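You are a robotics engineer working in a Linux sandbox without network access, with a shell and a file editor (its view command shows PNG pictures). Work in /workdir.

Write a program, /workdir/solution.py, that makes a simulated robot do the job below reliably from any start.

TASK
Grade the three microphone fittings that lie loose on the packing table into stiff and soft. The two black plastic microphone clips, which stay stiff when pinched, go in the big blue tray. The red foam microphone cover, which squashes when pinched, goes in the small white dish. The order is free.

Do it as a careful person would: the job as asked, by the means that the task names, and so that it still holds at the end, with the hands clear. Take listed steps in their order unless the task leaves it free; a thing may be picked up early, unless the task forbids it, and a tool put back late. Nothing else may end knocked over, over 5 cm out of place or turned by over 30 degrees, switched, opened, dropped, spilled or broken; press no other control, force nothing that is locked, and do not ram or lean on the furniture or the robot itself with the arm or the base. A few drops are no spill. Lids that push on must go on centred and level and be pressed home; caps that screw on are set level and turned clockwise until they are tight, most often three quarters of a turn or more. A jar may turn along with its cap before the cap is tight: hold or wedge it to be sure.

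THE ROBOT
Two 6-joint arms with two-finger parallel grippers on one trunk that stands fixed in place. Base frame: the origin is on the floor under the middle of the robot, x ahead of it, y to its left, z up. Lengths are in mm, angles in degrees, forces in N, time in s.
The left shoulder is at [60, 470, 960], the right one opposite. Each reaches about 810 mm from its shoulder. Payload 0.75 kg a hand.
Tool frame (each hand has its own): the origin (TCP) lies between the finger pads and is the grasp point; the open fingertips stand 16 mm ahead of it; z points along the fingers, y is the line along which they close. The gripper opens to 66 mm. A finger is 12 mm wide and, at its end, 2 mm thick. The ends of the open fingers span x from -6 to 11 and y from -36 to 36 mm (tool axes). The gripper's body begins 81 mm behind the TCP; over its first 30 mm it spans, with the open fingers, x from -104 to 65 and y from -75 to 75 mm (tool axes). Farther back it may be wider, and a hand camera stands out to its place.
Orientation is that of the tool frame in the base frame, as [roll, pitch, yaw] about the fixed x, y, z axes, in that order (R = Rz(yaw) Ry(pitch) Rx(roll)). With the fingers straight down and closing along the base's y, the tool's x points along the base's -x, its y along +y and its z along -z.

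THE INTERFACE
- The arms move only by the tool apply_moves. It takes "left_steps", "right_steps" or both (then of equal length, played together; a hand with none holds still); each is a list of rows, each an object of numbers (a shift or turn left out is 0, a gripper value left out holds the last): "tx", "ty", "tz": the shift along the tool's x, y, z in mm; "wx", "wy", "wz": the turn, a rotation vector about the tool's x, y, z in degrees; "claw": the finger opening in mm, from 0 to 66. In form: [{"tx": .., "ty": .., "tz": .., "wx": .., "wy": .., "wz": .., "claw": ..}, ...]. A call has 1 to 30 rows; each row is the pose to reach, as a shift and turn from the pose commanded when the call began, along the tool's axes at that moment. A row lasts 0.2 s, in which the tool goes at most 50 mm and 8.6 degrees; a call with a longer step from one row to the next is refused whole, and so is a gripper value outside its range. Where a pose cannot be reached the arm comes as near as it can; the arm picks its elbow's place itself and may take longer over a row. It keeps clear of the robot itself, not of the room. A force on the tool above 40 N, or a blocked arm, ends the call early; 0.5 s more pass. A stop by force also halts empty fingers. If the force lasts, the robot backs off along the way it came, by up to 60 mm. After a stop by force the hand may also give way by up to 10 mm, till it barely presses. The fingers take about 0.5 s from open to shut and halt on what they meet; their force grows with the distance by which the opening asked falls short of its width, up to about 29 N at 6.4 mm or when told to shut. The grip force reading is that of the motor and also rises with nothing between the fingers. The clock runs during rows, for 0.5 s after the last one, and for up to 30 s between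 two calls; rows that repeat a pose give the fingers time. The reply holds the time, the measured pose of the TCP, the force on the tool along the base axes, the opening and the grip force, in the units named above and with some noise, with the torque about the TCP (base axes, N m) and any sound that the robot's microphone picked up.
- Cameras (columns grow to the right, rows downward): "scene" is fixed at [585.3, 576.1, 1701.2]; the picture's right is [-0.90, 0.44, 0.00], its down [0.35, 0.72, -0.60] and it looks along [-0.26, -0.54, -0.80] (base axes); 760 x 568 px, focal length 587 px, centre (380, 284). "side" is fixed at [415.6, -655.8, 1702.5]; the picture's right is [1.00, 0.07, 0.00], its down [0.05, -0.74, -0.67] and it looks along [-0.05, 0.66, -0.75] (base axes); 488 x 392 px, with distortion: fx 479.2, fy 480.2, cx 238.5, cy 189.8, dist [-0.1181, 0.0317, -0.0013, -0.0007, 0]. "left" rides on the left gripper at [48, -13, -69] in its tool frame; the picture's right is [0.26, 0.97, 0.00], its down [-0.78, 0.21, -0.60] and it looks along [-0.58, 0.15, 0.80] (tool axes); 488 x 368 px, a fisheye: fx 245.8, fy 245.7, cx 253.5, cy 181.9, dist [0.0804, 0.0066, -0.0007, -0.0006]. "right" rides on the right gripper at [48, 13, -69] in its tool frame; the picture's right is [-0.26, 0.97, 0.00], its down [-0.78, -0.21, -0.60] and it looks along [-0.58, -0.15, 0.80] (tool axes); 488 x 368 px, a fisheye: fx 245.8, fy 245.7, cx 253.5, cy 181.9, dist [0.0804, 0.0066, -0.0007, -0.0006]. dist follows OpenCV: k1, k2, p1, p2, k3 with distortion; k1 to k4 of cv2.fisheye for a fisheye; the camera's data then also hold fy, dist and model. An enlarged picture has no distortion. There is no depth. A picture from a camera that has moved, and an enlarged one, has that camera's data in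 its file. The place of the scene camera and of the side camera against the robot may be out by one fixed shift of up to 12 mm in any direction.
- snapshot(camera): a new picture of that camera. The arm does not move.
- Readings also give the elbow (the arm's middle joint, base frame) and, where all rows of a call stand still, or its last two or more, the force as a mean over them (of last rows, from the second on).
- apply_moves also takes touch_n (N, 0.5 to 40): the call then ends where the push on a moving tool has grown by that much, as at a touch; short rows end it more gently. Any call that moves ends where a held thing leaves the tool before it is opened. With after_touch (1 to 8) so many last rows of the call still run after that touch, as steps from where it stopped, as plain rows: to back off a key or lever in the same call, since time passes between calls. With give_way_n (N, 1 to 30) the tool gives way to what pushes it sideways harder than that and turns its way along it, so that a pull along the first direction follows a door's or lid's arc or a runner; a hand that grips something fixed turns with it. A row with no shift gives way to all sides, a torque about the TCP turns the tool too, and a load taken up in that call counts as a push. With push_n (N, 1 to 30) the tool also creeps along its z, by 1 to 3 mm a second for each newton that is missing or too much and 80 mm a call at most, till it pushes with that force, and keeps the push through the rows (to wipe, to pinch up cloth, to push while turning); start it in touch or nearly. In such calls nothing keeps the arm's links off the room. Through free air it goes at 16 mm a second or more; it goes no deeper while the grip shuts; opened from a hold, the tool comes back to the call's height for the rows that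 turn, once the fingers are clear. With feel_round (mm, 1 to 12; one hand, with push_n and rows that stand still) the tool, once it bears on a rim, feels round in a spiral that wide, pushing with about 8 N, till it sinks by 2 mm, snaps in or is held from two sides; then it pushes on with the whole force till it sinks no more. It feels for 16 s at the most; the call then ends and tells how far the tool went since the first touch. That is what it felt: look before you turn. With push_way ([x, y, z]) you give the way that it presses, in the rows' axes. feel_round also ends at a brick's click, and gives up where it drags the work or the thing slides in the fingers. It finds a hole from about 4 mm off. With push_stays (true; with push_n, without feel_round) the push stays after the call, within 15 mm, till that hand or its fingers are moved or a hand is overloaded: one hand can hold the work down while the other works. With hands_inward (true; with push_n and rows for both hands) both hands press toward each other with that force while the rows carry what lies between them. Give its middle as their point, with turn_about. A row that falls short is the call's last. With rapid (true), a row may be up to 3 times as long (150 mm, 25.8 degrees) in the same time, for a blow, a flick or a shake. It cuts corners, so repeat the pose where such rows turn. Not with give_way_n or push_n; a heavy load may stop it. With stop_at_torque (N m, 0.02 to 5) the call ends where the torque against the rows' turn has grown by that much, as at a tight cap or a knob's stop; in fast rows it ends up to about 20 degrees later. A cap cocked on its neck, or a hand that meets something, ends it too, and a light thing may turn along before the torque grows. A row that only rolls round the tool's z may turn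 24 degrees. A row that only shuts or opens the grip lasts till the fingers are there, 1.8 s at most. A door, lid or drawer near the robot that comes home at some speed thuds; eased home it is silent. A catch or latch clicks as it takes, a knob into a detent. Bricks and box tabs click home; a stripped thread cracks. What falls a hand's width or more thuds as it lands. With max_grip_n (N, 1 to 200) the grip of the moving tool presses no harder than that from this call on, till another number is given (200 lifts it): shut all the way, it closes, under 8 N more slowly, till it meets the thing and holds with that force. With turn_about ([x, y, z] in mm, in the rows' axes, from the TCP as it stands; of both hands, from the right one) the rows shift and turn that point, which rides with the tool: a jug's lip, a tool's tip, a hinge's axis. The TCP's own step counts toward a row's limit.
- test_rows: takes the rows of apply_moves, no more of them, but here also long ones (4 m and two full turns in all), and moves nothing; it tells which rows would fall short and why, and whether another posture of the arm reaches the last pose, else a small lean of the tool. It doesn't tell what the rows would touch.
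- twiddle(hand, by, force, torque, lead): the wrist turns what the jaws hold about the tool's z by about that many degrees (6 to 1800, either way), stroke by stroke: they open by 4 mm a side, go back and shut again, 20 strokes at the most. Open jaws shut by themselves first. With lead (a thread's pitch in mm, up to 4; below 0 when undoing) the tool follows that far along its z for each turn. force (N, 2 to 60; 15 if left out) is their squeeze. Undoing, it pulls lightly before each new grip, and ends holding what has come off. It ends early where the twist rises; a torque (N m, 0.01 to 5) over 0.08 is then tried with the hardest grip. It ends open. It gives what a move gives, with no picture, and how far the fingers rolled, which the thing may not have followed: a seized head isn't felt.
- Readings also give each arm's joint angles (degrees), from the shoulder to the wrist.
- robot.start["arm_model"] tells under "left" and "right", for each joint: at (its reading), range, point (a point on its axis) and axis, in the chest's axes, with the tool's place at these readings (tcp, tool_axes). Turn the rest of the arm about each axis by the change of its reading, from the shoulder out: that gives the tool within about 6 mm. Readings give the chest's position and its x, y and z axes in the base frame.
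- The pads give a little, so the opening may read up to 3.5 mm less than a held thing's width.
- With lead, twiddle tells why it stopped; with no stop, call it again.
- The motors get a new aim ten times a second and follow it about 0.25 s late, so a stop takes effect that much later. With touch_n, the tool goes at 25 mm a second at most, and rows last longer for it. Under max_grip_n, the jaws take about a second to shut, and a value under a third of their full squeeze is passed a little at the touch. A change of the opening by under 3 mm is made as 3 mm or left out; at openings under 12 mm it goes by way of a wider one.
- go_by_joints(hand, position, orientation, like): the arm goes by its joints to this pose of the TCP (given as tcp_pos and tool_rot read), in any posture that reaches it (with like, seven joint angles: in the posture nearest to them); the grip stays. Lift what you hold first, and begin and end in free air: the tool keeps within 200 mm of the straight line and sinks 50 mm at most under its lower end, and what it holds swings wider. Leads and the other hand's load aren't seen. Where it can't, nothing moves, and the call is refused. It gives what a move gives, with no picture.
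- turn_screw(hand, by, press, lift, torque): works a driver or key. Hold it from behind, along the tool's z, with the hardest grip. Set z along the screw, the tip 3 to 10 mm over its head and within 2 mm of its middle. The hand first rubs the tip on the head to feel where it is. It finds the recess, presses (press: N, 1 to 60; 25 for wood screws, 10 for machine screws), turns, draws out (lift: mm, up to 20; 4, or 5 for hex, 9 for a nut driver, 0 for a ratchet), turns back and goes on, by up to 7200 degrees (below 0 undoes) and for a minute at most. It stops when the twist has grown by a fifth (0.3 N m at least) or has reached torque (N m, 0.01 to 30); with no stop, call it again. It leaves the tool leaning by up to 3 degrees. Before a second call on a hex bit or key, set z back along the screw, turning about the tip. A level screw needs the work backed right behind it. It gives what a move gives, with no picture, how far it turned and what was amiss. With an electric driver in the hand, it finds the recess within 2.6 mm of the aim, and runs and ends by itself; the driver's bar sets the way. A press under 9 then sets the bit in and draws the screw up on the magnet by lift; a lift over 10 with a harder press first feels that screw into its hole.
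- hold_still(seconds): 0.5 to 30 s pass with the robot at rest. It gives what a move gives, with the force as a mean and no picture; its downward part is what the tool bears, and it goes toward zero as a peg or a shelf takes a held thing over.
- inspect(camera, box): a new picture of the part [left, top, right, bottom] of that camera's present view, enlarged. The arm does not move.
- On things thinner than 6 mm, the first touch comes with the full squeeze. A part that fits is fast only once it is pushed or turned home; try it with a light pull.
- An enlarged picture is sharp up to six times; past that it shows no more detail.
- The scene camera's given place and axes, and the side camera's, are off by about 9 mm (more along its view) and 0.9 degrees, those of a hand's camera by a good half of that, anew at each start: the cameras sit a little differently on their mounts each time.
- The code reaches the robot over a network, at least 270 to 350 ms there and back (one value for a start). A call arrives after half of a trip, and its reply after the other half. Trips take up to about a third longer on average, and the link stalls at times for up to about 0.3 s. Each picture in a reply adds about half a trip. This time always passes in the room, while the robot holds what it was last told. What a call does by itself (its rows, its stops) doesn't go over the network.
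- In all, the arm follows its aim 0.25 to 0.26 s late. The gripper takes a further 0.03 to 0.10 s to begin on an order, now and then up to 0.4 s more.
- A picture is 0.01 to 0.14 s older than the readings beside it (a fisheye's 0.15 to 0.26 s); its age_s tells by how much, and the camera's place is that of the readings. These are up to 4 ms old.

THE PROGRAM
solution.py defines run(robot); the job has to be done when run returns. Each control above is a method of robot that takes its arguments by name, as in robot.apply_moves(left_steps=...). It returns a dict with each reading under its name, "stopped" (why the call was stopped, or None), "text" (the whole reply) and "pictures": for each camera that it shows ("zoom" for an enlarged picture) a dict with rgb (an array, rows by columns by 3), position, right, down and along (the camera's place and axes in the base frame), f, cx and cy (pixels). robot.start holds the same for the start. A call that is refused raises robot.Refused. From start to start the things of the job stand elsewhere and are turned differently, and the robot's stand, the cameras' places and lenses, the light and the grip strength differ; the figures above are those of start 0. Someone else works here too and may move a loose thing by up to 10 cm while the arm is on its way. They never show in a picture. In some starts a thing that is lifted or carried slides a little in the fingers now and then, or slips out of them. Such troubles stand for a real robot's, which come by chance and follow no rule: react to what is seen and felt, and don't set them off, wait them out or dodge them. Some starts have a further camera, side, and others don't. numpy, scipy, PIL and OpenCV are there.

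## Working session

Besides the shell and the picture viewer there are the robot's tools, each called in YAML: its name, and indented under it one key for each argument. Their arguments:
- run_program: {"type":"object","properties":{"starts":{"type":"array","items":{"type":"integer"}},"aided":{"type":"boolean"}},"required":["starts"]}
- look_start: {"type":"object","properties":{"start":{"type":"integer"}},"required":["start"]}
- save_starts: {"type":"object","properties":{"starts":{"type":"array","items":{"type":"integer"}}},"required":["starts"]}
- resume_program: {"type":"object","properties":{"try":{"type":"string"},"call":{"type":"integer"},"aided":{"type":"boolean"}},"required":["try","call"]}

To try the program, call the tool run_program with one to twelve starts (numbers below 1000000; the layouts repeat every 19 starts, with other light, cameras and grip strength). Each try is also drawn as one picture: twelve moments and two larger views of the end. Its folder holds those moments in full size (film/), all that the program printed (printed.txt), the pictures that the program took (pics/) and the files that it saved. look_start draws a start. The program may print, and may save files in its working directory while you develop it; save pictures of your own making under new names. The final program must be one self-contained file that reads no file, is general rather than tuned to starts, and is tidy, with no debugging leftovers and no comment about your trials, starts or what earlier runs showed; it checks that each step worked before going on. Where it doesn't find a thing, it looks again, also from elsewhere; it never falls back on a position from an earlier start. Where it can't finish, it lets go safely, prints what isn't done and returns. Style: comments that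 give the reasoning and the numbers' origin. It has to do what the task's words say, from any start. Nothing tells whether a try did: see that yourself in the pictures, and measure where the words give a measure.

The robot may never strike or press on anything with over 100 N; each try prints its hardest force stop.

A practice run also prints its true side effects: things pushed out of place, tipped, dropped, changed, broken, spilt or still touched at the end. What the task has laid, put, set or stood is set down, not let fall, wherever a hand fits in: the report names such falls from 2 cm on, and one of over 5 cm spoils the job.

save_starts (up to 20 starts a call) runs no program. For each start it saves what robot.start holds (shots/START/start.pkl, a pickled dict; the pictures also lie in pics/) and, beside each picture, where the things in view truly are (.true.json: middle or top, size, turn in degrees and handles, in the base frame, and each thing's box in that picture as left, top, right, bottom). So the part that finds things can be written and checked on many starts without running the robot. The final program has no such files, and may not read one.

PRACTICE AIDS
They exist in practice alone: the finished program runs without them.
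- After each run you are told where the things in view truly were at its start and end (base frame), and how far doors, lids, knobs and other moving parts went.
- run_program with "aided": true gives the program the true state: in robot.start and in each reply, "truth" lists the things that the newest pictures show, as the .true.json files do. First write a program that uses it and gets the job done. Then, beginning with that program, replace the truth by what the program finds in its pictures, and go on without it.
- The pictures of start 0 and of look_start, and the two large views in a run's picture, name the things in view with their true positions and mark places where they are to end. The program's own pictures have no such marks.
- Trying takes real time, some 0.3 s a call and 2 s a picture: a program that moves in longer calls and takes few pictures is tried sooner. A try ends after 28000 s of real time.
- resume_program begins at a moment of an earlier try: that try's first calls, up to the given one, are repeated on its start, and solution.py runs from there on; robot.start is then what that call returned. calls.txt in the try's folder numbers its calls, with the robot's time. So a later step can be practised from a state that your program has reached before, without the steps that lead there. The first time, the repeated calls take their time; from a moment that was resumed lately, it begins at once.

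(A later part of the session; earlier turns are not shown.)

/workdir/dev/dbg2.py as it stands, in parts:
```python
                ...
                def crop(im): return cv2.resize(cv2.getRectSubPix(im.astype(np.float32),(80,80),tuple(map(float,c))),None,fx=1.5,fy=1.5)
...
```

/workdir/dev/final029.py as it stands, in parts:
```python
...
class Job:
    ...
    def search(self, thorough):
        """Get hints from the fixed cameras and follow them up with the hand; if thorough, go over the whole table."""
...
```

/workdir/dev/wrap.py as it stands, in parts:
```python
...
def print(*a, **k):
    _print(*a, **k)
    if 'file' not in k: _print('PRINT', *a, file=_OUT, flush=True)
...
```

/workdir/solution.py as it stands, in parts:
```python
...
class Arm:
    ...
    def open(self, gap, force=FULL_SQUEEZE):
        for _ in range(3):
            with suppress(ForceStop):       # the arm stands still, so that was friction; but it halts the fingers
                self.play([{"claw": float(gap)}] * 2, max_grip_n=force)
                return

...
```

```bash
cd /workdir; sed -n 640,915p solution.py
```

```text
    lean = unit(np.cross(fingers, UP)) * np.degrees(np.arccos(np.clip(-fingers[2], -1, 1)))
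    twist = turn_vector(turn(-lean) @ pose.axes @ upright(pose.tcp).T)[2]
    return np.r_[pose.tcp, lean[:2], azimuth(pose.tcp) + twist]


def from_numbers(numbers):
    return Pose(numbers[:3], turn([*numbers[3:5], 0]) @ turn(numbers[5] * UP) @ DOWNWARD)


class Arm:
    """Moves a hand between true poses, which are its readings corrected by the error that the camera has found."""

    def __init__(self, robot, side):
        self.robot, self.side, self.reply = robot, side, robot.start
        self.error = np.zeros(3)

    def reading(self):
        angles = self.reply[self.side + "_tool_rot"]
        return Pose(np.array(self.reply[self.side + "_tcp_pos"], float),
                    Rotation.from_euler("xyz", angles, degrees=True).as_matrix())

    def pose(self):
        return corrected(self.reading(), self.error)

    def gap(self):
        return self.reply[self.side + "_finger_gap"]

    def stretch(self, pose):
        """How far the wrist is from the shoulder at this pose."""
        return norm(backed(corrected(pose, -self.error), WRIST).tcp - SHOULDER)

    def lean_needed(self, pose):
        for lean in range(61):
            axes = leaned(pose.axes, pose.tcp, lean)
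            if self.stretch(Pose(pose.tcp, axes)) <= EASY_REACH or leans_too_far(axes):
                break
        return lean

    def in_reach(self, pose):
        return Pose(pose.tcp, leaned(pose.axes, pose.tcp, self.lean_needed(pose)))

    def play(self, rows, **options):
        try:
            self.reply = self.robot.apply_moves(**{self.side + "_steps": rows}, **options)
        except self.robot.Refused as refusal:
            raise Mishap(f"a move was refused: {refusal}") from refusal
        self.check_reply()

    def check_reply(self):
        reason = self.reply["stopped"]
        if reason:
            raise (ForceStop if "force" in reason else Mishap)(f"the {self.side} hand was {reason}")

    def open(self, gap, force=FULL_SQUEEZE):
        for _ in range(3):
            with suppress(ForceStop):       # the arm stands still, so that was friction; but it halts the fingers
                self.play([{"claw": float(gap)}] * 2, max_grip_n=force)
                return

    def shut(self, force):
        self.open(0, force)

    def glide(self, goal, step):
        """Command the change from the present reading to the goal, along a straight line."""
        start, end = to_numbers(self.reading()), to_numbers(corrected(goal, -self.error))
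        change = np.abs(end - start)
        count = max(norm(change[:3]) / step, (norm(change[3:5]) + change[5]) / 7)     # a row may turn by 8.6
        path = [from_numbers(numbers) for numbers in np.linspace(start, end, int(count) + 2)]
        for first in range(0, len(path) - 1, 20):       # 20 rows keep a call's turn under half a circle
            origin = path[first]
            changes = [np.r_[(pose.tcp - origin.tcp) @ origin.axes, turn_vector(origin.axes.T @ pose.axes)]
                       for pose in path[first + 1:first + 21]]
            self.play([dict(zip(("tx", "ty", "tz", "wx", "wy", "wz"), row.tolist())) for row in changes])

    def go(self, goal, step, within, tries=6):
        """Go to a pose. Friction leaves the hand up to 3 cm short where a joint reverses, so the rest is made up."""
        for _ in range(tries):
            way = goal.tcp - self.pose().tcp
            try:
                self.glide(goal, step)
            except ForceStop:       # on the way straight up there is nothing to run into, so that was friction
                if way[2] < norm(way[:2]):
                    raise
            if norm(self.pose().tcp - goal.tcp) < within:
                return True
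        return False

    def rise(self, height, step, within):
        """Go straight up. On a slanted way the shoulder's friction would let the hand drag along low at first."""
        if self.pose().tcp[2] < height - within:
            self.go(self.in_reach(raised(self.pose(), height)), step, within)


# ---------------------------------------------------------------- planning

PLAY = 8.0                          # on each side between a thing and the fingers that come to take it
LET_GO = 5.0                        # and between it and the fingers that have let it go
ROOM = 12.0                         # wished for between the gripper or its load and anything else
TIP_ROOM = 4.0                      # between the fingertips and what a thing rests on
LOW_LIFT = 20.0                     # just more than the hand dips on a level way

# square: the tool's axes without roll. As the pads shut they square a thing up, so it rides in the hand as it lay
# in these axes; load and middle are its corners and middle then, in the tool frame.
Grasp = namedtuple("Grasp", "thing pose gap release_gap square load middle")
Release = namedtuple("Release", "pose thing")


def crowding(distances):
    """The cost of coming close to something, from the distances of a set of points; endless if they touch."""
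    room = np.minimum(distances.min(-1), ROOM)
    return np.where(room > 0, 0.4 * (ROOM - room) ** 2, np.inf)


def strain(stretch):
    """The cost of a straight elbow. A degree of lean gains 3 mm, so pitch is cheaper than this; roll and tilt not."""
    return np.where(stretch <= REACH, 0.2 * np.maximum(stretch - EASY_REACH, 0), np.inf)


def plan_grasp(arm, thing, obstacles, lean):
    """The best way to take a thing, or None. With the tool pitched by lean it can be set down level.

    The costs are in degrees of roll, which tips the thing as the fingers shut and is used only to reach far ones.
    """
    hold = thing.to_base(thing.rest.hold)
    gap, release_gap = (min(thing.rest.width + 2 * play, FULL_GAP) for play in (PLAY, LET_GO))
    if thing.rest.closing is None:
        twists = np.arange(-90, 91, 15)
    else:
        x, y, _ = thing.axes @ thing.rest.closing
        twists = wrap(np.degrees(np.arctan2(y, x)) - azimuth(hold) + np.array([-90, 90]))
    hand, present = np.vstack([finger_points(gap), BODY]), arm.pose().axes
    around = [other for other in obstacles if other.kind in (TRAY, DISH) and other.inside_by(thing.middle) > 0]
    checks = [(other.distance, slice(-len(BODY) if other in around else 0, None)) for other in obstacles]
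    checks += [(other.wall_distance, slice(None)) for other in around]      # only the fingers go inside
    best, least = None, np.inf
    for twist, pitch, roll in product(twists[np.abs(twists) < TWIST_LIMIT], range(-20, 45, 4), range(-30, 31, 3)):
        square = upright(hold, twist) @ turn([0, -pitch, 0])
        axes = square @ turn([roll, 0, 0])
        points = hold + (hand - PAD) @ axes.T
        rise = max(0, TABLE + TIP_ROOM - points[:, 2].min())
        pose = Pose(hold - axes @ PAD + rise * UP, axes)
        cost = (abs(roll) + 0.3 * abs(pitch - lean) + 2 * rise + 0.03 * abs(twist) + strain(arm.stretch(pose))
                + 0.05 * angle_between(axes, present))       # a plan is not changed for a trifle
        if cost < least:
            cost += sum(crowding(distance(points[part] + rise * UP)) for distance, part in checks)
        if cost < least:
            held = (np.vstack([thing.points(), thing.middle]) - hold) @ square + (hold - pose.tcp) @ axes
            best, least = Grasp(thing, pose, gap, release_gap, square, held[:-1], held[-1]), cost
    return best


def plan_way_in(arm, grasp, depth, obstacles):
    """Poses that take the held thing low over the table, aside if something is in the way, and in to x = depth.

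    There are none if no way is clear or it would gain under 4 cm. The costs are in mm short of that depth.
    """
    tcp, axes = grasp.pose
    points = tcp + np.vstack([grasp.load, finger_points(grasp.release_gap), BODY]) @ axes.T
    short = depth - grasp.thing.middle[0]
    best, least = [], short - 30
    for inward, aside in product(range(20, 141, 20), range(-120, 121, 20)):
        shifts = np.array([[0, 0, 0], [inward / 4, aside, 0], [inward, aside, 0]])
        poses = [Pose(tcp + shift + LOW_LIFT * UP, axes) for shift in shifts[1 if aside else 2:]]
        cost = abs(short - inward) + 0.2 * (inward + abs(aside)) + sum(strain(arm.stretch(pose)) for pose in poses)
        if cost < least:            # friction bends the way by a centimetre, so twice the usual room is wished for
            way = (np.linspace(shifts[:2], shifts[1:], 8)[2:].reshape(-1, 1, 3) + points).reshape(-1, 3)
            cost += sum(crowding(other.distance(way) / 2) for other in obstacles)
        if cost < least:
            best, least = poses, cost
    return best


def plan_release(arm, grasp, home, obstacles):
    """The best way to set the held thing on the floor of its home, or None. The costs are in degrees of its tilt.

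    Only the fingers go inside. At a far tray the leaning hand's camera comes down near the rim; where the hand
    would not fit otherwise, it lets go up to 12 mm over the floor.
    """
    spots = home.to_base(box(*[np.linspace(-half, half, 61) for half in home.corners.max(0)[:2]], [0]))
    corner, fingers = near_part(home), finger_points(grasp.release_gap)
    spin_now = to_numbers(Pose(grasp.pose.tcp, grasp.square))[5]
    best, least = None, np.inf
    for height, tilt, twist in product((0, 6, 12), sorted(range(-20, 61, 4), key=abs), range(-120, 121, 15)):
        spin = azimuth(corner) + twist - spin_now
        axes = leaned(turn(spin * UP) @ grasp.square, corner, tilt)
        load, hand, body = grasp.load @ axes.T, fingers @ axes.T, BODY @ axes.T
        cost = abs(tilt) + 3 * height + 0.03 * abs(twist)
        if cost >= least or hand[:, 2].min() < load[:, 2].min() or leans_too_far(axes):
            continue
        tcps = spots - axes @ grasp.middle
        tcps[:, 2] = TABLE + FLOOR + height - load[:, 2].min()
        costs = cost + strain(arm.stretch(Pose(tcps, axes))) + 0.02 * norm((spots - corner)[:, :2])
        checks = [(1, home.inside_by, load), (1, home.distance, body), (1, home.wall_distance, hand)]
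        checks += [(0.4, other.distance, np.vstack([load, hand, body])) for other in obstacles]     # a nudge at worst
        for weight, distance, points in checks:
            tcps, costs = tcps[costs < least], costs[costs < least]
            costs += weight * crowding(distance(tcps[:, None] + points))
        if len(costs) and costs.min() < least:
            tcp, least = tcps[costs.argmin()], costs.min()
            shift = tcp + axes @ grasp.middle - grasp.thing.middle
            best = Release(Pose(tcp, axes), grasp.thing.moved(*shift[:2], spin))
    return best


def near_part(home):
    """Where things go in a tray or dish: the point nearest to the shoulder that is 65 mm from its outsides."""
    limit = np.maximum(home.corners.max(0) - 65, 0)
    return home.to_base(np.clip(home.to_own(SHOULDER), -limit, limit))


def vantage(arm, point, distance):
    """A pose from which the camera sees a point, as nearly from above as the arm's reach allows.

    The fingers hide what lies over 25 degrees ahead of the tool's axis and the picture ends 6 behind it,
    so the point is put at 13. A point far out of reach is brought closer.
    """
    outward = (point - SHOULDER) * [1, 1, 0]
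    point = point - unit(outward) * max(0, norm(outward) - FARTHEST - 50)
    for lean in range(-6, 50, 2):
        axes = leaned(upright(point), point, lean)
        sight = axes @ turn([0, -13, 0])[:, 2]
        pose = Pose(point - distance * sight - axes @ HandView.SAID_EYE, axes)
        if arm.stretch(pose) <= EASY_REACH:
            break
    return pose


# ---------------------------------------------------------------- the job

WANTED = ((FOAM, 1), (CLIP, 2))     # the tall cover goes first, which clears the way for the clips
PARKED = Pose(np.array([280.0, -430.0, 1130.0]), DOWNWARD)      # right hand, in front of its shoulder
ASIDE = Pose(np.array([300.0, 520.0, 1130.0]), DOWNWARD)        # left hand, out of the fixed cameras' way
TRAVEL_HEIGHT = TABLE + 130         # 70 for the cover, 17 for the fingertips, and 30 that the arm may sag
OVERVIEW, CLOSE_VIEW = 300.0, 200.0     # from the camera; the whole tray or the whole dish just fits the picture
FAR_LOOK, NEAR_LOOK = 90.0, 40.0    # back from a grasp; at the nearer the fingertips are just over the thing
MOVED_BY = 130.0                    # someone may move a thing by 10 cm
FOAM_GRIP = 8.0                     # flattens the cover to 6..12 mm, which the gap still tells from nothing
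LOOSE_GRIP = 3.0                    # bears a fitting's weight, but lets it turn between the pads
EMPTY = 2.5                         # shut on nothing, the gap reads under 1 mm
ROUNDS, SEARCHES = 24, 4            # without mishaps the job takes 5 rounds, one of them a search


class Job:
    def __init__(self, robot):
        self.robot, self.arm = robot, Arm(robot, "left")
        self.mount, self.open_hand_pictures = None, [robot.start["pictures"]["left"]]
        self.tray = self.dish = None
        self.fittings = []          # those on the table or in their homes, as last seen by the hand
        self.grasp = None           # while something is held
        self.settled = []           # the fittings as the hand has set them down
        self.fell = False           # whether one has slipped out of the fingers
        self.setbacks = 0           # mishaps since one was last set down in its home

    # ---- what is known

    def known(self, kind):
        return [thing for thing in self.fittings if thing.kind is kind]

    def home_of(self, kind):
        return self.tray if kind is CLIP else self.dish

    def is_home(self, thing):
        """Its middle is so far inside the walls that it cannot be lying on one: by about its smallest half width."""
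        home = self.home_of(thing.kind)
        return home is not None and home.inside_by(thing.middle) > (10 if thing.kind is CLIP else 30)

    def count_home(self, kind):
        return sum(map(self.is_home, self.known(kind)))

    def has_fallen(self, thing):
        return self.fell and all(thing.apart(other) > 25 for other in self.settled)

    def loose(self):
        """The fittings to be taken in hand. One that has fallen into its home is yet to be set down properly."""
        return [thing for kind, _ in WANTED if self.home_of(kind)
                for thing in self.known(kind) if not self.is_home(thing) or self.has_fallen(thing)]
```

```bash
cd /workdir; cmp solution.py dev/final029.py && echo same; python3 - <<'E'
import random,glob,re
used={int(re.search(r'start(\d+)',d).group(1)) for d in glob.glob('runs/*_start*')}
random.seed()
s=[19*random.randrange(1000,52000)+l for l in (0,1,2,3,4,5,7)]+[random.randrange(20000,1000000) for _ in range(5)]
print(s,[x%19 for x in s],any(x in used for x in s))
E
```

```text
same
[754870, 882969, 865756, 157570, 768212, 691814, 610059, 561991, 686246, 706875, 575249, 947068] [0, 1, 2, 3, 4, 5, 7, 9, 4, 18, 5, 13] False
```

run_program:
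  starts: [754870,882969,865756,157570,768212,691814,610059,561991,686246,706875,575249,947068]
  aided: false

```text
start 754870: the program ran to its end; ended at 166 s after 90 calls; force stops 0; side effects: none; picture: runs/030_start754870/film.png
truly, at the start (base frame, mm): microphone clip middle [358.0, 135.0, 878.0], turned 39.0 degrees; outgoing mail tray top [470.0, -110.0, 863.0], turned 90.0 degrees; microphone clip middle [468.0, 144.0, 878.0], turned 103.0 degrees; foam windscreen middle [420.0, 220.0, 895.0]; pick dish top [420.0, 360.0, 863.0], turned 90.0 degrees; pick dish middle [420.0, 360.0, 867.0], turned 90.0 degrees; outgoing mail tray middle [470.0, -110.0, 885.0], turned 90.0 degrees; rubber stamp middle [415.0, -330.0, 896.0], turned -90.0 degrees; postal scale power key middle [657.0, 240.0, 893.0], slid to -0.0 (shut 0.0, open 3.0); postal scale tare key middle [657.0, 80.0, 893.0], slid to -0.0 (shut 0.0, open 3.0); rubber stamp middle [415.0, -430.0, 896.0], turned -90.0 degrees
truly, at the end (base frame, mm): microphone clip middle [399.0, -20.0, 881.0], turned 51.0 degrees; outgoing mail tray top [470.0, -110.0, 863.0], turned 90.0 degrees; microphone clip middle [474.0, -25.0, 881.0], turned 38.0 degrees; foam windscreen middle [423.0, 361.0, 898.0]; pick dish top [420.0, 360.0, 863.0], turned 90.0 degrees; rubber stamp middle [415.0, -430.0, 896.0], turned -90.0 degrees; rubber stamp middle [415.0, -330.0, 896.0], turned -90.0 degrees; print transfer middle [385.0, 700.0, 860.0], its own corners [[335.0, 765.0, 860.0], [335.0, 635.0, 860.0], [435.0, 635.0, 860.0], [435.0, 765.0, 860.0]], 100% lying open; pick dish middle [420.0, 360.0, 867.0], turned 90.0 degrees; sealer timer knob middle [556.0, 628.0, 885.0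], turned to 0.0 degrees (shut 0.0, open 270.0); ink pad middle [585.0, -360.0, 868.0], turned -90.0 degrees; sealer arm middle [714.0, 610.0, 992.0], turned to -0.0 degrees (shut 0.0, open 22.0)
truly, parts that move: postal scale power key slides from 0 (shut) to 3 (open) mm: -0 at the start, -0 to -0 on the way, -0 at the end; postal scale tare key slides from 0 (shut) to 3 (open) mm: -0 at the start, -0 to -0 on the way, -0 at the end; sealer timer knob turns from 0 (shut) to 270 (open) degrees: 0 at the start, 0 to 0 on the way, 0 at the end; sealer arm turns from 0 (shut) to 22 (open) degrees: -0 at the start, -0 to -0 on the way, -0 at the end; postage print key slides from 0 (shut) to 3 (open) mm: -0 at the start, -0 to -0 on the way, -0 at the end; scale pan slides from 0 (shut) to 10 (open) mm: 0.6 at the start, 0.6 to 0.6 on the way, 0.6 at the end
The foam cover, 60 mm wide, pinches to 12 mm: soft.
The clip, 34 mm wide, pinches to 33 mm: stiff.
The clip, 34 mm wide, pinches to 33 mm: stiff.
Done: 1 of 1 foam cover(s) in the white dish.
Done: 2 of 2 clip(s) in the blue tray.

start 882969: the program ran to its end; ended at 157 s after 84 calls; force stops 0; side effects: none; picture: runs/030_start882969/film.png
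truly, at the start (base frame, mm): microphone clip middle [435.0, 179.0, 878.0], turned -120.0 degrees; outgoing mail tray top [470.0, -60.0, 863.0], turned 90.0 degrees; microphone clip middle [568.0, 240.0, 878.0], turned -107.0 degrees; foam windscreen middle [420.0, 270.0, 895.0]; pick dish top [420.0, 410.0, 863.0], turned 90.0 degrees; pick dish middle [420.0, 410.0, 867.0], turned 90.0 degrees; outgoing mail tray middle [470.0, -60.0, 885.0], turned 90.0 degrees; rubber stamp middle [415.0, -280.0, 896.0], turned -90.0 degrees; sealer timer knob middle [556.0, 678.0, 885.0], turned to 0.0 degrees (shut 0.0, open 270.0); postal scale power key middle [657.0, 290.0, 893.0], slid to -0.0 (shut 0.0, open 3.0); print transfer middle [385.0, 750.0, 860.0], its own corners [[335.0, 815.0, 860.0], [335.0, 685.0, 860.0], [435.0, 685.0, 860.0], [435.0, 815.0, 860.0]], 100% lying open; sealer arm middle [714.0, 660.0, 992.0], turned to -0.0 degrees (shut 0.0, open 22.0); rubber stamp middle [415.0, -380.0, 896.0], turned -90.0 degrees; impulse sealer middle [735.0, 581.0, 900.0], turned -90.0 degrees
truly, at the end (base frame, mm): microphone clip middle [437.0, 0.0, 881.0], turned -143.0 degrees; outgoing mail tray top [470.0, -60.0, 863.0], turned 90.0 degrees; microphone clip middle [487.0, 28.0, 881.0], turned -159.0 degrees; foam windscreen middle [424.0, 414.0, 898.0]; pick dish top [420.0, 410.0, 863.0], turned 90.0 degrees; rubber stamp middle [415.0, -380.0, 896.0], turned -90.0 degrees; pick dish middle [420.0, 410.0, 867.0], turned 90.0 degrees; rubber stamp middle [415.0, -280.0, 896.0], turned -90.0 degrees; print transfer middle [385.0, 750.0, 860.0], its own corners [[335.0, 815.0, 860.0], [335.0, 685.0, 860.0], [435.0, 685.0, 860.0], [435.0, 815.0, 860.0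]], 100% lying open; sealer timer knob middle [556.0, 678.0, 885.0], turned to 0.0 degrees (shut 0.0, open 270.0); ink pad middle [585.0, -310.0, 868.0], turned -90.0 degrees
truly, parts that move: sealer timer knob turns from 0 (shut) to 270 (open) degrees: 0 at the start, 0 to 0 on the way, 0 at the end; postal scale power key slides from 0 (shut) to 3 (open) mm: -0 at the start, -0 to -0 on the way, -0 at the end; sealer arm turns from 0 (shut) to 22 (open) degrees: -0 at the start, -0 to -0 on the way, -0 at the end; postal scale tare key slides from 0 (shut) to 3 (open) mm: -0 at the start, -0 to -0 on the way, -0 at the end; postage print key slides from 0 (shut) to 3 (open) mm: -0 at the start, -0 to -0 on the way, -0 at the end; scale pan slides from 0 (shut) to 10 (open) mm: 0.6 at the start, 0.6 to 0.6 on the way, 0.6 at the end
The foam cover, 60 mm wide, pinches to 7 mm: soft.
The clip, 34 mm wide, pinches to 33 mm: stiff.
The clip, 34 mm wide, pinches to 33 mm: stiff.
Done: 1 of 1 foam cover(s) in the white dish.
Done: 2 of 2 clip(s) in the blue tray.

start 865756: the program ran to its end; ended at 171 s after 87 calls; force stops 0; side effects: none; picture: runs/030_start865756/film.png
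truly, at the start (base frame, mm): microphone clip middle [363.0, 122.0, 878.0], turned 163.0 degrees; outgoing mail tray top [470.0, -110.0, 863.0], turned 90.0 degrees; microphone clip middle [515.0, 178.0, 878.0], turned 119.0 degrees; foam windscreen middle [420.0, 220.0, 895.0]; pick dish top [420.0, 360.0, 863.0], turned 90.0 degrees; outgoing mail tray middle [470.0, -110.0, 885.0], turned 90.0 degrees; pick dish middle [420.0, 360.0, 867.0], turned 90.0 degrees; rubber stamp middle [415.0, -330.0, 896.0], turned -90.0 degrees; postal scale power key middle [657.0, 240.0, 893.0], slid to -0.0 (shut 0.0, open 3.0); postal scale tare key middle [657.0, 80.0, 893.0], slid to -0.0 (shut 0.0, open 3.0); rubber stamp middle [415.0, -430.0, 896.0], turned -90.0 degrees
truly, at the end (base frame, mm): microphone clip middle [482.0, -25.0, 881.0], turned -174.0 degrees; outgoing mail tray top [470.0, -110.0, 863.0], turned 90.0 degrees; microphone clip middle [417.0, -23.0, 881.0], turned 37.0 degrees; foam windscreen middle [423.0, 361.0, 898.0]; pick dish top [420.0, 360.0, 863.0], turned 90.0 degrees; rubber stamp middle [415.0, -430.0, 896.0], turned -90.0 degrees; rubber stamp middle [415.0, -330.0, 896.0], turned -90.0 degrees; print transfer middle [385.0, 700.0, 860.0], its own corners [[335.0, 765.0, 860.0], [335.0, 635.0, 860.0], [435.0, 635.0, 860.0], [435.0, 765.0, 860.0]], 100% lying open; pick dish middle [420.0, 360.0, 867.0], turned 90.0 degrees; sealer timer knob middle [556.0, 628.0, 885.0], turned to 0.0 degrees (shut 0.0, open 270.0); ink pad middle [585.0, -360.0, 868.0], turned -90.0 degrees; sealer arm middle [714.0, 610.0, 992.0], turned to -0.0 degrees (shut 0.0, open 22.0)
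truly, parts that move: postal scale power key slides from 0 (shut) to 3 (open) mm: -0 at the start, -0 to -0 on the way, -0 at the end; postal scale tare key slides from 0 (shut) to 3 (open) mm: -0 at the start, -0 to -0 on the way, -0 at the end; sealer timer knob turns from 0 (shut) to 270 (open) degrees: 0 at the start, 0 to 0 on the way, 0 at the end; sealer arm turns from 0 (shut) to 22 (open) degrees: -0 at the start, -0 to -0 on the way, -0 at the end; postage print key slides from 0 (shut) to 3 (open) mm: -0 at the start, -0 to -0 on the way, -0 at the end; scale pan slides from 0 (shut) to 10 (open) mm: 0.6 at the start, 0.6 to 0.6 on the way, 0.6 at the end
The foam cover, 60 mm wide, pinches to 9 mm: soft.
The clip, 34 mm wide, pinches to 33 mm: stiff.
The clip, 34 mm wide, pinches to 33 mm: stiff.
Done: 1 of 1 foam cover(s) in the white dish.
Done: 2 of 2 clip(s) in the blue tray.

start 157570: the program ran to its end; ended at 163 s after 86 calls; force stops 0; side effects: none; picture: runs/030_start157570/film.png
truly, at the start (base frame, mm): microphone clip middle [392.0, 131.0, 878.0], turned -129.0 degrees; outgoing mail tray top [470.0, -110.0, 863.0], turned 90.0 degrees; microphone clip middle [507.0, 187.0, 878.0], turned 159.0 degrees; foam windscreen middle [420.0, 220.0, 895.0]; pick dish top [420.0, 360.0, 863.0], turned 90.0 degrees; outgoing mail tray middle [470.0, -110.0, 885.0], turned 90.0 degrees; pick dish middle [420.0, 360.0, 867.0], turned 90.0 degrees; rubber stamp middle [415.0, -330.0, 896.0], turned -90.0 degrees; postal scale tare key middle [657.0, 80.0, 893.0], slid to -0.0 (shut 0.0, open 3.0)
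truly, at the end (base frame, mm): microphone clip middle [430.0, -36.0, 881.0], turned -144.0 degrees; outgoing mail tray top [470.0, -110.0, 863.0], turned 90.0 degrees; microphone clip middle [483.0, -15.0, 881.0], turned 32.0 degrees; foam windscreen middle [424.0, 362.0, 898.0]; pick dish top [420.0, 360.0, 863.0], turned 90.0 degrees; rubber stamp middle [415.0, -430.0, 896.0], turned -90.0 degrees; rubber stamp middle [415.0, -330.0, 896.0], turned -90.0 degrees; pick dish middle [420.0, 360.0, 867.0], turned 90.0 degrees; print transfer middle [385.0, 700.0, 860.0], its own corners [[335.0, 765.0, 860.0], [335.0, 635.0, 860.0], [435.0, 635.0, 860.0], [435.0, 765.0, 860.0]], 100% lying open; sealer timer knob middle [556.0, 628.0, 885.0], turned to 0.0 degrees (shut 0.0, open 270.0); ink pad middle [585.0, -360.0, 868.0], turned -90.0 degrees; sealer arm middle [714.0, 610.0, 992.0], turned to -0.0 degrees (shut 0.0, open 22.0)
truly, parts that move: postal scale tare key slides from 0 (shut) to 3 (open) mm: -0 at the start, -0 to -0 on the way, -0 at the end; sealer timer knob turns from 0 (shut) to 270 (open) degrees: 0 at the start, 0 to 0 on the way, 0 at the end; sealer arm turns from 0 (shut) to 22 (open) degrees: -0 at the start, -0 to -0 on the way, -0 at the end; postal scale power key slides from 0 (shut) to 3 (open) mm: -0 at the start, -0 to -0 on the way, -0 at the end; postage print key slides from 0 (shut) to 3 (open) mm: -0 at the start, -0 to -0 on the way, -0 at the end; scale pan slides from 0 (shut) to 10 (open) mm: 0.6 at the start, 0.6 to 0.6 on the way, 0.6 at the end
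The foam cover, 60 mm wide, pinches to 6 mm: soft.
The clip, 34 mm wide, pinches to 33 mm: stiff.
The clip, 34 mm wide, pinches to 33 mm: stiff.
Done: 1 of 1 foam cover(s) in the white dish.
Done: 2 of 2 clip(s) in the blue tray.

start 768212: the program ran to its end; ended at 190 s after 98 calls; force stops 0; side effects: none; picture: runs/030_start768212/film.png
truly, at the start (base frame, mm): microphone clip middle [381.0, 61.0, 878.0], turned -96.0 degrees; outgoing mail tray top [470.0, -160.0, 863.0], turned 90.0 degrees; microphone clip middle [590.0, 138.0, 878.0], turned 169.0 degrees; foam windscreen middle [420.0, 170.0, 895.0]; pick dish top [420.0, 310.0, 863.0], turned 90.0 degrees; pick dish middle [420.0, 310.0, 867.0], turned 90.0 degrees; outgoing mail tray middle [470.0, -160.0, 885.0], turned 90.0 degrees; rubber stamp middle [415.0, -380.0, 896.0], turned -90.0 degrees; postal scale power key middle [657.0, 190.0, 893.0], slid to -0.0 (shut 0.0, open 3.0); postal scale tare key middle [657.0, 30.0, 893.0], slid to -0.0 (shut 0.0, open 3.0)
truly, at the end (base frame, mm): microphone clip middle [501.0, -95.0, 881.0], turned -163.0 degrees; outgoing mail tray top [471.0, -158.0, 863.0], turned 90.0 degrees; microphone clip middle [439.0, -101.0, 881.0], turned -163.0 degrees; foam windscreen middle [422.0, 310.0, 898.0]; pick dish top [420.0, 310.0, 863.0], turned 90.0 degrees; rubber stamp middle [415.0, -480.0, 896.0], turned -90.0 degrees; rubber stamp middle [415.0, -380.0, 896.0], turned -90.0 degrees; print transfer middle [385.0, 650.0, 860.0], its own corners [[335.0, 715.0, 860.0], [335.0, 585.0, 860.0], [435.0, 585.0, 860.0], [435.0, 715.0, 860.0]], 100% lying open; pick dish middle [420.0, 310.0, 867.0], turned 90.0 degrees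; sealer timer knob middle [556.0, 578.0, 885.0], turned to 0.0 degrees (shut 0.0, open 270.0); ink pad middle [585.0, -410.0, 868.0], turned -90.0 degrees; outgoing mail tray middle [471.0, -158.0, 885.0], turned 90.0 degrees; sealer arm middle [714.0, 560.0, 992.0], turned to -0.0 degrees (shut 0.0, open 22.0)
truly, parts that move: postal scale power key slides from 0 (shut) to 3 (open) mm: -0 at the start, -0 to -0 on the way, -0 at the end; postal scale tare key slides from 0 (shut) to 3 (open) mm: -0 at the start, -0 to -0 on the way, -0 at the end; sealer timer knob turns from 0 (shut) to 270 (open) degrees: 0 at the start, 0 to 0 on the way, 0 at the end; sealer arm turns from 0 (shut) to 22 (open) degrees: -0 at the start, -0 to -0 on the way, -0 at the end; postage print key slides from 0 (shut) to 3 (open) mm: -0 at the start, -0 to -0 on the way, -0 at the end; scale pan slides from 0 (shut) to 10 (open) mm: 0.6 at the start, 0.6 to 0.6 on the way, 0.6 at the end
The foam cover, 60 mm wide, pinches to 11 mm: soft.
The clip, 34 mm wide, pinches to 33 mm: stiff.
The clip, 34 mm wide, pinches to 33 mm: stiff.
Done: 1 of 1 foam cover(s) in the white dish.
Done: 2 of 2 clip(s) in the blue tray.

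start 691814: the program ran to its end; ended at 168 s after 91 calls; force stops 0; side effects: none; picture: runs/030_start691814/film.png
truly, at the start (base frame, mm): microphone clip middle [465.0, 65.0, 878.0], turned 80.0 degrees; outgoing mail tray top [470.0, -160.0, 863.0], turned 90.0 degrees; microphone clip middle [547.0, 111.0, 878.0], turned 113.0 degrees; foam windscreen middle [420.0, 170.0, 895.0]; pick dish top [420.0, 310.0, 863.0], turned 90.0 degrees; pick dish middle [420.0, 310.0, 867.0], turned 90.0 degrees; outgoing mail tray middle [470.0, -160.0, 885.0], turned 90.0 degrees; postal scale power key middle [657.0, 190.0, 893.0], slid to -0.0 (shut 0.0, open 3.0); rubber stamp middle [415.0, -380.0, 896.0], turned -90.0 degrees; postal scale tare key middle [657.0, 30.0, 893.0], slid to -0.0 (shut 0.0, open 3.0)
truly, at the end (base frame, mm): microphone clip middle [487.0, -54.0, 881.0], turned 24.0 degrees; outgoing mail tray top [470.0, -159.0, 863.0], turned 90.0 degrees; microphone clip middle [424.0, -76.0, 881.0], turned 37.0 degrees; foam windscreen middle [422.0, 309.0, 898.0]; pick dish top [420.0, 310.0, 863.0], turned 90.0 degrees; rubber stamp middle [415.0, -480.0, 896.0], turned -90.0 degrees; rubber stamp middle [415.0, -380.0, 896.0], turned -90.0 degrees; print transfer middle [385.0, 650.0, 860.0], its own corners [[335.0, 715.0, 860.0], [335.0, 585.0, 860.0], [435.0, 585.0, 860.0], [435.0, 715.0, 860.0]], 100% lying open; sealer timer knob middle [556.0, 578.0, 885.0], turned to 0.0 degrees (shut 0.0, open 270.0); pick dish middle [420.0, 310.0, 867.0], turned 90.0 degrees; ink pad middle [585.0, -410.0, 868.0], turned -90.0 degrees; outgoing mail tray middle [470.0, -159.0, 885.0], turned 90.0 degrees; sealer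 arm middle [714.0, 560.0, 992.0], turned to -0.0 degrees (shut 0.0, open 22.0)
truly, parts that move: postal scale power key slides from 0 (shut) to 3 (open) mm: -0 at the start, -0 to -0 on the way, -0 at the end; postal scale tare key slides from 0 (shut) to 3 (open) mm: -0 at the start, -0 to -0 on the way, -0 at the end; sealer timer knob turns from 0 (shut) to 270 (open) degrees: 0 at the start, 0 to 0 on the way, 0 at the end; sealer arm turns from 0 (shut) to 22 (open) degrees: -0 at the start, -0 to -0 on the way, -0 at the end; postage print key slides from 0 (shut) to 3 (open) mm: -0 at the start, -0 to -0 on the way, -0 at the end; scale pan slides from 0 (shut) to 10 (open) mm: 0.6 at the start, 0.6 to 0.6 on the way, 0.6 at the end
The foam cover, 60 mm wide, pinches to 6 mm: soft.
The clip, 34 mm wide, pinches to 33 mm: stiff.
The clip, 34 mm wide, pinches to 33 mm: stiff.
Done: 1 of 1 foam cover(s) in the white dish.
Done: 2 of 2 clip(s) in the blue tray.

start 610059: the program ran to its end; ended at 186 s after 94 calls; force stops 0; side effects: none; picture: runs/030_start610059/film.png
truly, at the start (base frame, mm): microphone clip middle [446.0, 75.0, 878.0], turned 110.0 degrees; outgoing mail tray top [520.0, -160.0, 863.0], turned 90.0 degrees; microphone clip middle [595.0, 109.0, 878.0], turned -38.0 degrees; foam windscreen middle [470.0, 170.0, 895.0]; pick dish top [470.0, 310.0, 863.0], turned 90.0 degrees; outgoing mail tray middle [520.0, -160.0, 885.0], turned 90.0 degrees; pick dish middle [470.0, 310.0, 867.0], turned 90.0 degrees; rubber stamp middle [465.0, -380.0, 896.0], turned -90.0 degrees
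truly, at the end (base frame, mm): microphone clip middle [482.0, -85.0, 881.0], turned 7.0 degrees; outgoing mail tray top [521.0, -159.0, 863.0], turned 90.0 degrees; microphone clip middle [553.0, -94.0, 881.0], turned -146.0 degrees; foam windscreen middle [474.0, 313.0, 898.0]; pick dish top [470.0, 310.0, 863.0], turned 90.0 degrees; rubber stamp middle [465.0, -480.0, 896.0], turned -90.0 degrees; rubber stamp middle [465.0, -380.0, 896.0], turned -90.0 degrees; print transfer middle [435.0, 650.0, 860.0], its own corners [[385.0, 715.0, 860.0], [385.0, 585.0, 860.0], [485.0, 585.0, 860.0], [485.0, 715.0, 860.0]], 100% lying open; pick dish middle [470.0, 310.0, 867.0], turned 90.0 degrees; sealer timer knob middle [606.0, 578.0, 885.0], turned to 0.0 degrees (shut 0.0, open 270.0); ink pad middle [635.0, -410.0, 868.0], turned -90.0 degrees; outgoing mail tray middle [521.0, -159.0, 885.0], turned 90.0 degrees
truly, parts that move: sealer timer knob turns from 0 (shut) to 270 (open) degrees: 0 at the start, 0 to 0 on the way, 0 at the end; postal scale tare key slides from 0 (shut) to 3 (open) mm: -0 at the start, -0 to -0 on the way, -0 at the end; postal scale power key slides from 0 (shut) to 3 (open) mm: -0 at the start, -0 to -0 on the way, -0 at the end; postage print key slides from 0 (shut) to 3 (open) mm: -0 at the start, -0 to -0 on the way, -0 at the end; sealer arm turns from 0 (shut) to 22 (open) degrees: -0 at the start, -0 to -0 on the way, -0 at the end; scale pan slides from 0 (shut) to 10 (open) mm: 0.6 at the start, 0.6 to 0.6 on the way, 0.6 at the end
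The foam cover, 60 mm wide, pinches to 9 mm: soft.
The clip, 34 mm wide, pinches to 34 mm: stiff.
The clip, 34 mm wide, pinches to 33 mm: stiff.
Done: 1 of 1 foam cover(s) in the white dish.
Done: 2 of 2 clip(s) in the blue tray.

start 561991: the program ran to its end; ended at 177 s after 95 calls; force stops 0; side effects: none; picture: runs/030_start561991/film.png
truly, at the start (base frame, mm): microphone clip middle [315.0, -12.0, 878.0], turned -34.0 degrees; outgoing mail tray top [470.0, -160.0, 863.0], turned 90.0 degrees; microphone clip middle [567.0, 96.0, 878.0], turned -44.0 degrees; foam windscreen middle [420.0, 170.0, 895.0]; pick dish top [420.0, 310.0, 863.0], turned 90.0 degrees; pick dish middle [420.0, 310.0, 867.0], turned 90.0 degrees; outgoing mail tray middle [470.0, -160.0, 885.0], turned 90.0 degrees; postal scale power key middle [657.0, 190.0, 893.0], slid to -0.0 (shut 0.0, open 3.0); rubber stamp middle [415.0, -380.0, 896.0], turned -90.0 degrees; postal scale tare key middle [657.0, 30.0, 893.0], slid to -0.0 (shut 0.0, open 3.0); sealer timer knob middle [556.0, 578.0, 885.0], turned to 0.0 degrees (shut 0.0, open 270.0)
truly, at the end (base frame, mm): microphone clip middle [472.0, -71.0, 881.0], turned 48.0 degrees; outgoing mail tray top [470.0, -159.0, 863.0], turned 90.0 degrees; microphone clip middle [440.0, -108.0, 881.0], turned -131.0 degrees; foam windscreen middle [423.0, 312.0, 898.0]; pick dish top [420.0, 310.0, 863.0], turned 90.0 degrees; rubber stamp middle [415.0, -480.0, 896.0], turned -90.0 degrees; rubber stamp middle [415.0, -380.0, 896.0], turned -90.0 degrees; print transfer middle [385.0, 650.0, 860.0], its own corners [[335.0, 715.0, 860.0], [335.0, 585.0, 860.0], [435.0, 585.0, 860.0], [435.0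, 715.0, 860.0]], 100% lying open; sealer timer knob middle [556.0, 578.0, 885.0], turned to 0.0 degrees (shut 0.0, open 270.0); pick dish middle [420.0, 310.0, 867.0], turned 90.0 degrees; ink pad middle [585.0, -410.0, 868.0], turned -90.0 degrees; outgoing mail tray middle [470.0, -159.0, 885.0], turned 90.0 degrees; sealer arm middle [714.0, 560.0, 992.0], turned to -0.0 degrees (shut 0.0, open 22.0)
truly, parts that move: postal scale power key slides from 0 (shut) to 3 (open) mm: -0 at the start, -0 to -0 on the way, -0 at the end; postal scale tare key slides from 0 (shut) to 3 (open) mm: -0 at the start, -0 to -0 on the way, -0 at the end; sealer timer knob turns from 0 (shut) to 270 (open) degrees: 0 at the start, 0 to 0 on the way, 0 at the end; sealer arm turns from 0 (shut) to 22 (open) degrees: -0 at the start, -0 to -0 on the way, -0 at the end; postage print key slides from 0 (shut) to 3 (open) mm: -0 at the start, -0 to -0 on the way, -0 at the end; scale pan slides from 0 (shut) to 10 (open) mm: 0.6 at the start, 0.6 to 0.6 on the way, 0.6 at the end
The foam cover, 60 mm wide, pinches to 6 mm: soft.
The clip, 34 mm wide, pinches to 33 mm: stiff.
The clip, 34 mm wide, pinches to 33 mm: stiff.
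Done: 1 of 1 foam cover(s) in the white dish.
Done: 2 of 2 clip(s) in the blue tray.

start 686246: the program ran to its end; ended at 180 s after 95 calls; force stops 0; side effects: none; picture: runs/030_start686246/film.png
truly, at the start (base frame, mm): microphone clip middle [381.0, 61.0, 878.0], turned -96.0 degrees; outgoing mail tray top [470.0, -160.0, 863.0], turned 90.0 degrees; microphone clip middle [590.0, 138.0, 878.0], turned 169.0 degrees; foam windscreen middle [420.0, 170.0, 895.0]; pick dish top [420.0, 310.0, 863.0], turned 90.0 degrees; pick dish middle [420.0, 310.0, 867.0], turned 90.0 degrees; outgoing mail tray middle [470.0, -160.0, 885.0], turned 90.0 degrees; postal scale power key middle [657.0, 190.0, 893.0], slid to -0.0 (shut 0.0, open 3.0); rubber stamp middle [415.0, -380.0, 896.0], turned -90.0 degrees; sealer timer knob middle [556.0, 578.0, 885.0], turned to 0.0 degrees (shut 0.0, open 270.0); postal scale tare key middle [657.0, 30.0, 893.0], slid to -0.0 (shut 0.0, open 3.0); print transfer middle [385.0, 650.0, 860.0], its own corners [[335.0, 715.0, 860.0], [335.0, 585.0, 860.0], [435.0, 585.0, 860.0], [435.0, 715.0, 860.0]], 100% lying open
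truly, at the end (base frame, mm): microphone clip middle [497.0, -100.0, 881.0], turned -161.0 degrees; outgoing mail tray top [470.0, -160.0, 863.0], turned 90.0 degrees; microphone clip middle [439.0, -101.0, 881.0], turned -160.0 degrees; foam windscreen middle [420.0, 312.0, 898.0]; pick dish top [420.0, 310.0, 863.0], turned 90.0 degrees; rubber stamp middle [415.0, -480.0, 896.0], turned -90.0 degrees; rubber stamp middle [415.0, -380.0, 896.0], turned -90.0 degrees; print transfer middle [385.0, 650.0, 860.0], its own corners [[335.0, 715.0, 860.0], [335.0, 585.0, 860.0], [435.0, 585.0, 860.0], [435.0, 715.0, 860.0]], 100% lying open; sealer timer knob middle [556.0, 578.0, 885.0], turned to 0.0 degrees (shut 0.0, open 270.0); pick dish middle [420.0, 310.0, 867.0], turned 90.0 degrees; ink pad middle [585.0, -410.0, 868.0], turned -90.0 degrees; outgoing mail tray middle [470.0, -160.0, 885.0], turned 90.0 degrees; sealer arm middle [714.0, 560.0, 992.0], turned to -0.0 degrees (shut 0.0, open 22.0)
truly, parts that move: postal scale power key slides from 0 (shut) to 3 (open) mm: -0 at the start, -0 to -0 on the way, -0 at the end; sealer timer knob turns from 0 (shut) to 270 (open) degrees: 0 at the start, 0 to 0 on the way, 0 at the end; postal scale tare key slides from 0 (shut) to 3 (open) mm: -0 at the start, -0 to -0 on the way, -0 at the end; sealer arm turns from 0 (shut) to 22 (open) degrees: -0 at the start, -0 to -0 on the way, -0 at the end; postage print key slides from 0 (shut) to 3 (open) mm: -0 at the start, -0 to -0 on the way, -0 at the end; scale pan slides from 0 (shut) to 10 (open) mm: 0.6 at the start, 0.6 to 0.6 on the way, 0.6 at the end
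The foam cover, 60 mm wide, pinches to 8 mm: soft.
The clip, 34 mm wide, pinches to 33 mm: stiff.
The clip, 34 mm wide, pinches to 33 mm: stiff.
Done: 1 of 1 foam cover(s) in the white dish.
Done: 2 of 2 clip(s) in the blue tray.

start 706875: the program ran to its end; ended at 175 s after 92 calls; force stops 0; side effects: none; picture: runs/030_start706875/film.png
truly, at the start (base frame, mm): microphone clip middle [380.0, 104.0, 878.0], turned -134.0 degrees; outgoing mail tray top [470.0, -110.0, 863.0], turned 90.0 degrees; microphone clip middle [576.0, 242.0, 878.0], turned -45.0 degrees; foam windscreen middle [420.0, 220.0, 895.0]; pick dish top [420.0, 360.0, 863.0], turned 90.0 degrees; outgoing mail tray middle [470.0, -110.0, 885.0], turned 90.0 degrees; pick dish middle [420.0, 360.0, 867.0], turned 90.0 degrees; rubber stamp middle [415.0, -330.0, 896.0], turned -90.0 degrees; postal scale tare key middle [657.0, 80.0, 893.0], slid to -0.0 (shut 0.0, open 3.0); rubber stamp middle [415.0, -430.0, 896.0], turned -90.0 degrees
truly, at the end (base frame, mm): microphone clip middle [426.0, -31.0, 881.0], turned -140.0 degrees; outgoing mail tray top [470.0, -109.0, 863.0], turned 90.0 degrees; microphone clip middle [490.0, -30.0, 881.0], turned -170.0 degrees; foam windscreen middle [422.0, 363.0, 898.0]; pick dish top [420.0, 360.0, 863.0], turned 90.0 degrees; rubber stamp middle [415.0, -430.0, 896.0], turned -90.0 degrees; rubber stamp middle [415.0, -330.0, 896.0], turned -90.0 degrees; pick dish middle [420.0, 360.0, 867.0], turned 90.0 degrees; print transfer middle [385.0, 700.0, 860.0], its own corners [[335.0, 765.0, 860.0], [335.0, 635.0, 860.0], [435.0, 635.0, 860.0], [435.0, 765.0, 860.0]], 100% lying open; sealer timer knob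 middle [556.0, 628.0, 885.0], turned to 0.0 degrees (shut 0.0, open 270.0); ink pad middle [585.0, -360.0, 868.0], turned -90.0 degrees; sealer arm middle [714.0, 610.0, 992.0], turned to -0.0 degrees (shut 0.0, open 22.0)
truly, parts that move: postal scale tare key slides from 0 (shut) to 3 (open) mm: -0 at the start, -0 to -0 on the way, -0 at the end; sealer timer knob turns from 0 (shut) to 270 (open) degrees: 0 at the start, 0 to 0 on the way, 0 at the end; sealer arm turns from 0 (shut) to 22 (open) degrees: -0 at the start, -0 to -0 on the way, -0 at the end; postal scale power key slides from 0 (shut) to 3 (open) mm: -0 at the start, -0 to -0 on the way, -0 at the end; postage print key slides from 0 (shut) to 3 (open) mm: -0 at the start, -0 to -0 on the way, -0 at the end; scale pan slides from 0 (shut) to 10 (open) mm: 0.6 at the start, 0.6 to 0.6 on the way, 0.6 at the end
The foam cover, 60 mm wide, pinches to 7 mm: soft.
The clip, 34 mm wide, pinches to 33 mm: stiff.
The clip, 34 mm wide, pinches to 33 mm: stiff.
Done: 1 of 1 foam cover(s) in the white dish.
Done: 2 of 2 clip(s) in the blue tray.

start 575249: the program ran to its end; ended at 163 s after 86 calls; force stops 0; side effects: none; picture: runs/030_start575249/film.png
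truly, at the start (base frame, mm): microphone clip middle [465.0, 65.0, 878.0], turned 80.0 degrees; outgoing mail tray top [470.0, -160.0, 863.0], turned 90.0 degrees; microphone clip middle [547.0, 111.0, 878.0], turned 113.0 degrees; foam windscreen middle [420.0, 170.0, 895.0]; pick dish top [420.0, 310.0, 863.0], turned 90.0 degrees; outgoing mail tray middle [470.0, -160.0, 885.0], turned 90.0 degrees; pick dish middle [420.0, 310.0, 867.0], turned 90.0 degrees; rubber stamp middle [415.0, -380.0, 896.0], turned -90.0 degrees; postal scale power key middle [657.0, 190.0, 893.0], slid to -0.0 (shut 0.0, open 3.0); postal scale tare key middle [657.0, 30.0, 893.0], slid to -0.0 (shut 0.0, open 3.0)
truly, at the end (base frame, mm): microphone clip middle [501.0, -66.0, 881.0], turned 22.0 degrees; outgoing mail tray top [470.0, -160.0, 863.0], turned 90.0 degrees; microphone clip middle [419.0, -73.0, 881.0], turned 36.0 degrees; foam windscreen middle [424.0, 310.0, 898.0]; pick dish top [420.0, 310.0, 863.0], turned 90.0 degrees; rubber stamp middle [415.0, -480.0, 896.0], turned -90.0 degrees; rubber stamp middle [415.0, -380.0, 896.0], turned -90.0 degrees; print transfer middle [385.0, 650.0, 860.0], its own corners [[335.0, 715.0, 860.0], [335.0, 585.0, 860.0], [435.0, 585.0, 860.0], [435.0, 715.0, 860.0]], 100% lying open; sealer timer knob middle [556.0, 578.0, 885.0], turned to 0.0 degrees (shut 0.0, open 270.0); pick dish middle [420.0, 310.0, 867.0], turned 90.0 degrees; ink pad middle [585.0, -410.0, 868.0], turned -90.0 degrees; outgoing mail tray middle [470.0, -160.0, 885.0], turned 90.0 degrees; sealer arm middle [714.0, 560.0, 992.0], turned to -0.0 degrees (shut 0.0, open 22.0)
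truly, parts that move: postal scale power key slides from 0 (shut) to 3 (open) mm: -0 at the start, -0 to -0 on the way, -0 at the end; postal scale tare key slides from 0 (shut) to 3 (open) mm: -0 at the start, -0 to -0 on the way, -0 at the end; sealer timer knob turns from 0 (shut) to 270 (open) degrees: 0 at the start, 0 to 0 on the way, 0 at the end; sealer arm turns from 0 (shut) to 22 (open) degrees: -0 at the start, -0 to -0 on the way, -0 at the end; postage print key slides from 0 (shut) to 3 (open) mm: -0 at the start, -0 to -0 on the way, -0 at the end; scale pan slides from 0 (shut) to 10 (open) mm: 0.6 at the start, 0.6 to 0.6 on the way, 0.6 at the end
The foam cover, 60 mm wide, pinches to 7 mm: soft.
The clip, 34 mm wide, pinches to 33 mm: stiff.
The clip, 34 mm wide, pinches to 33 mm: stiff.
Done: 1 of 1 foam cover(s) in the white dish.
Done: 2 of 2 clip(s) in the blue tray.

start 947068: the program ran to its end; ended at 166 s after 89 calls; force stops 0; side effects: none; picture: runs/030_start947068/film.png
truly, at the start (base frame, mm): microphone clip middle [486.0, 74.0, 878.0], turned -131.0 degrees; outgoing mail tray top [470.0, -160.0, 863.0], turned 90.0 degrees; microphone clip middle [564.0, 174.0, 878.0], turned -85.0 degrees; foam windscreen middle [420.0, 170.0, 895.0]; pick dish top [420.0, 310.0, 863.0], turned 90.0 degrees; pick dish middle [420.0, 310.0, 867.0], turned 90.0 degrees; outgoing mail tray middle [470.0, -160.0, 885.0], turned 90.0 degrees; rubber stamp middle [415.0, -380.0, 896.0], turned -90.0 degrees; postal scale power key middle [657.0, 190.0, 893.0], slid to -0.0 (shut 0.0, open 3.0); postal scale tare key middle [657.0, 30.0, 893.0], slid to -0.0 (shut 0.0, open 3.0)
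truly, at the end (base frame, mm): microphone clip middle [492.0, -91.0, 881.0], turned -165.0 degrees; outgoing mail tray top [470.0, -160.0, 863.0], turned 90.0 degrees; microphone clip middle [430.0, -93.0, 881.0], turned -152.0 degrees; foam windscreen middle [424.0, 311.0, 898.0]; pick dish top [420.0, 310.0, 863.0], turned 90.0 degrees; rubber stamp middle [415.0, -480.0, 896.0], turned -90.0 degrees; rubber stamp middle [415.0, -380.0, 896.0], turned -90.0 degrees; print transfer middle [385.0, 650.0, 860.0], its own corners [[335.0, 715.0, 860.0], [335.0, 585.0, 860.0], [435.0, 585.0, 860.0], [435.0, 715.0, 860.0]], 100% lying open; sealer timer knob middle [556.0, 578.0, 885.0], turned to 0.0 degrees (shut 0.0, open 270.0); pick dish middle [420.0, 310.0, 867.0], turned 90.0 degrees; ink pad middle [585.0, -410.0, 868.0], turned -90.0 degrees; outgoing mail tray middle [470.0, -160.0, 885.0], turned 90.0 degrees; sealer arm middle [714.0, 560.0, 992.0], turned to -0.0 degrees (shut 0.0, open 22.0)
truly, parts that move: postal scale power key slides from 0 (shut) to 3 (open) mm: -0 at the start, -0 to -0 on the way, -0 at the end; postal scale tare key slides from 0 (shut) to 3 (open) mm: -0 at the start, -0 to -0 on the way, -0 at the end; sealer timer knob turns from 0 (shut) to 270 (open) degrees: 0 at the start, 0 to 0 on the way, 0 at the end; sealer arm turns from 0 (shut) to 22 (open) degrees: -0 at the start, -0 to -0 on the way, -0 at the end; postage print key slides from 0 (shut) to 3 (open) mm: -0 at the start, -0 to -0 on the way, -0 at the end; scale pan slides from 0 (shut) to 10 (open) mm: 0.6 at the start, 0.6 to 0.6 on the way, 0.6 at the end
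The foam cover, 60 mm wide, pinches to 7 mm: soft.
The clip, 34 mm wide, pinches to 33 mm: stiff.
The clip, 34 mm wide, pinches to 33 mm: stiff.
Done: 1 of 1 foam cover(s) in the white dish.
Done: 2 of 2 clip(s) in the blue tray.
```

```bash
cd /workdir; python3 - <<'E'
import glob
from PIL import Image, ImageDraw
ds=sorted(glob.glob('runs/030_start*'))
W=Image.new('RGB',(400*4,300*3))
for i,d in enumerate(ds):
    im=Image.open(d+'/film.png').convert('RGB').crop((52,600,587,1000)).resize((400,300),Image.LANCZOS)
    ImageDraw.Draw(im).text((5,5),d[14:],fill='cyan'); W.paste(im,(400*(i%4),300*(i//4)))
W.save('/tmp/a.png')
E
cmp solution.py runs/030_start947068/solution.py && cmp solution.py runs/029_start969143/solution.py && echo "solution.py is the tried version"
```

```text
solution.py is the tried version
```

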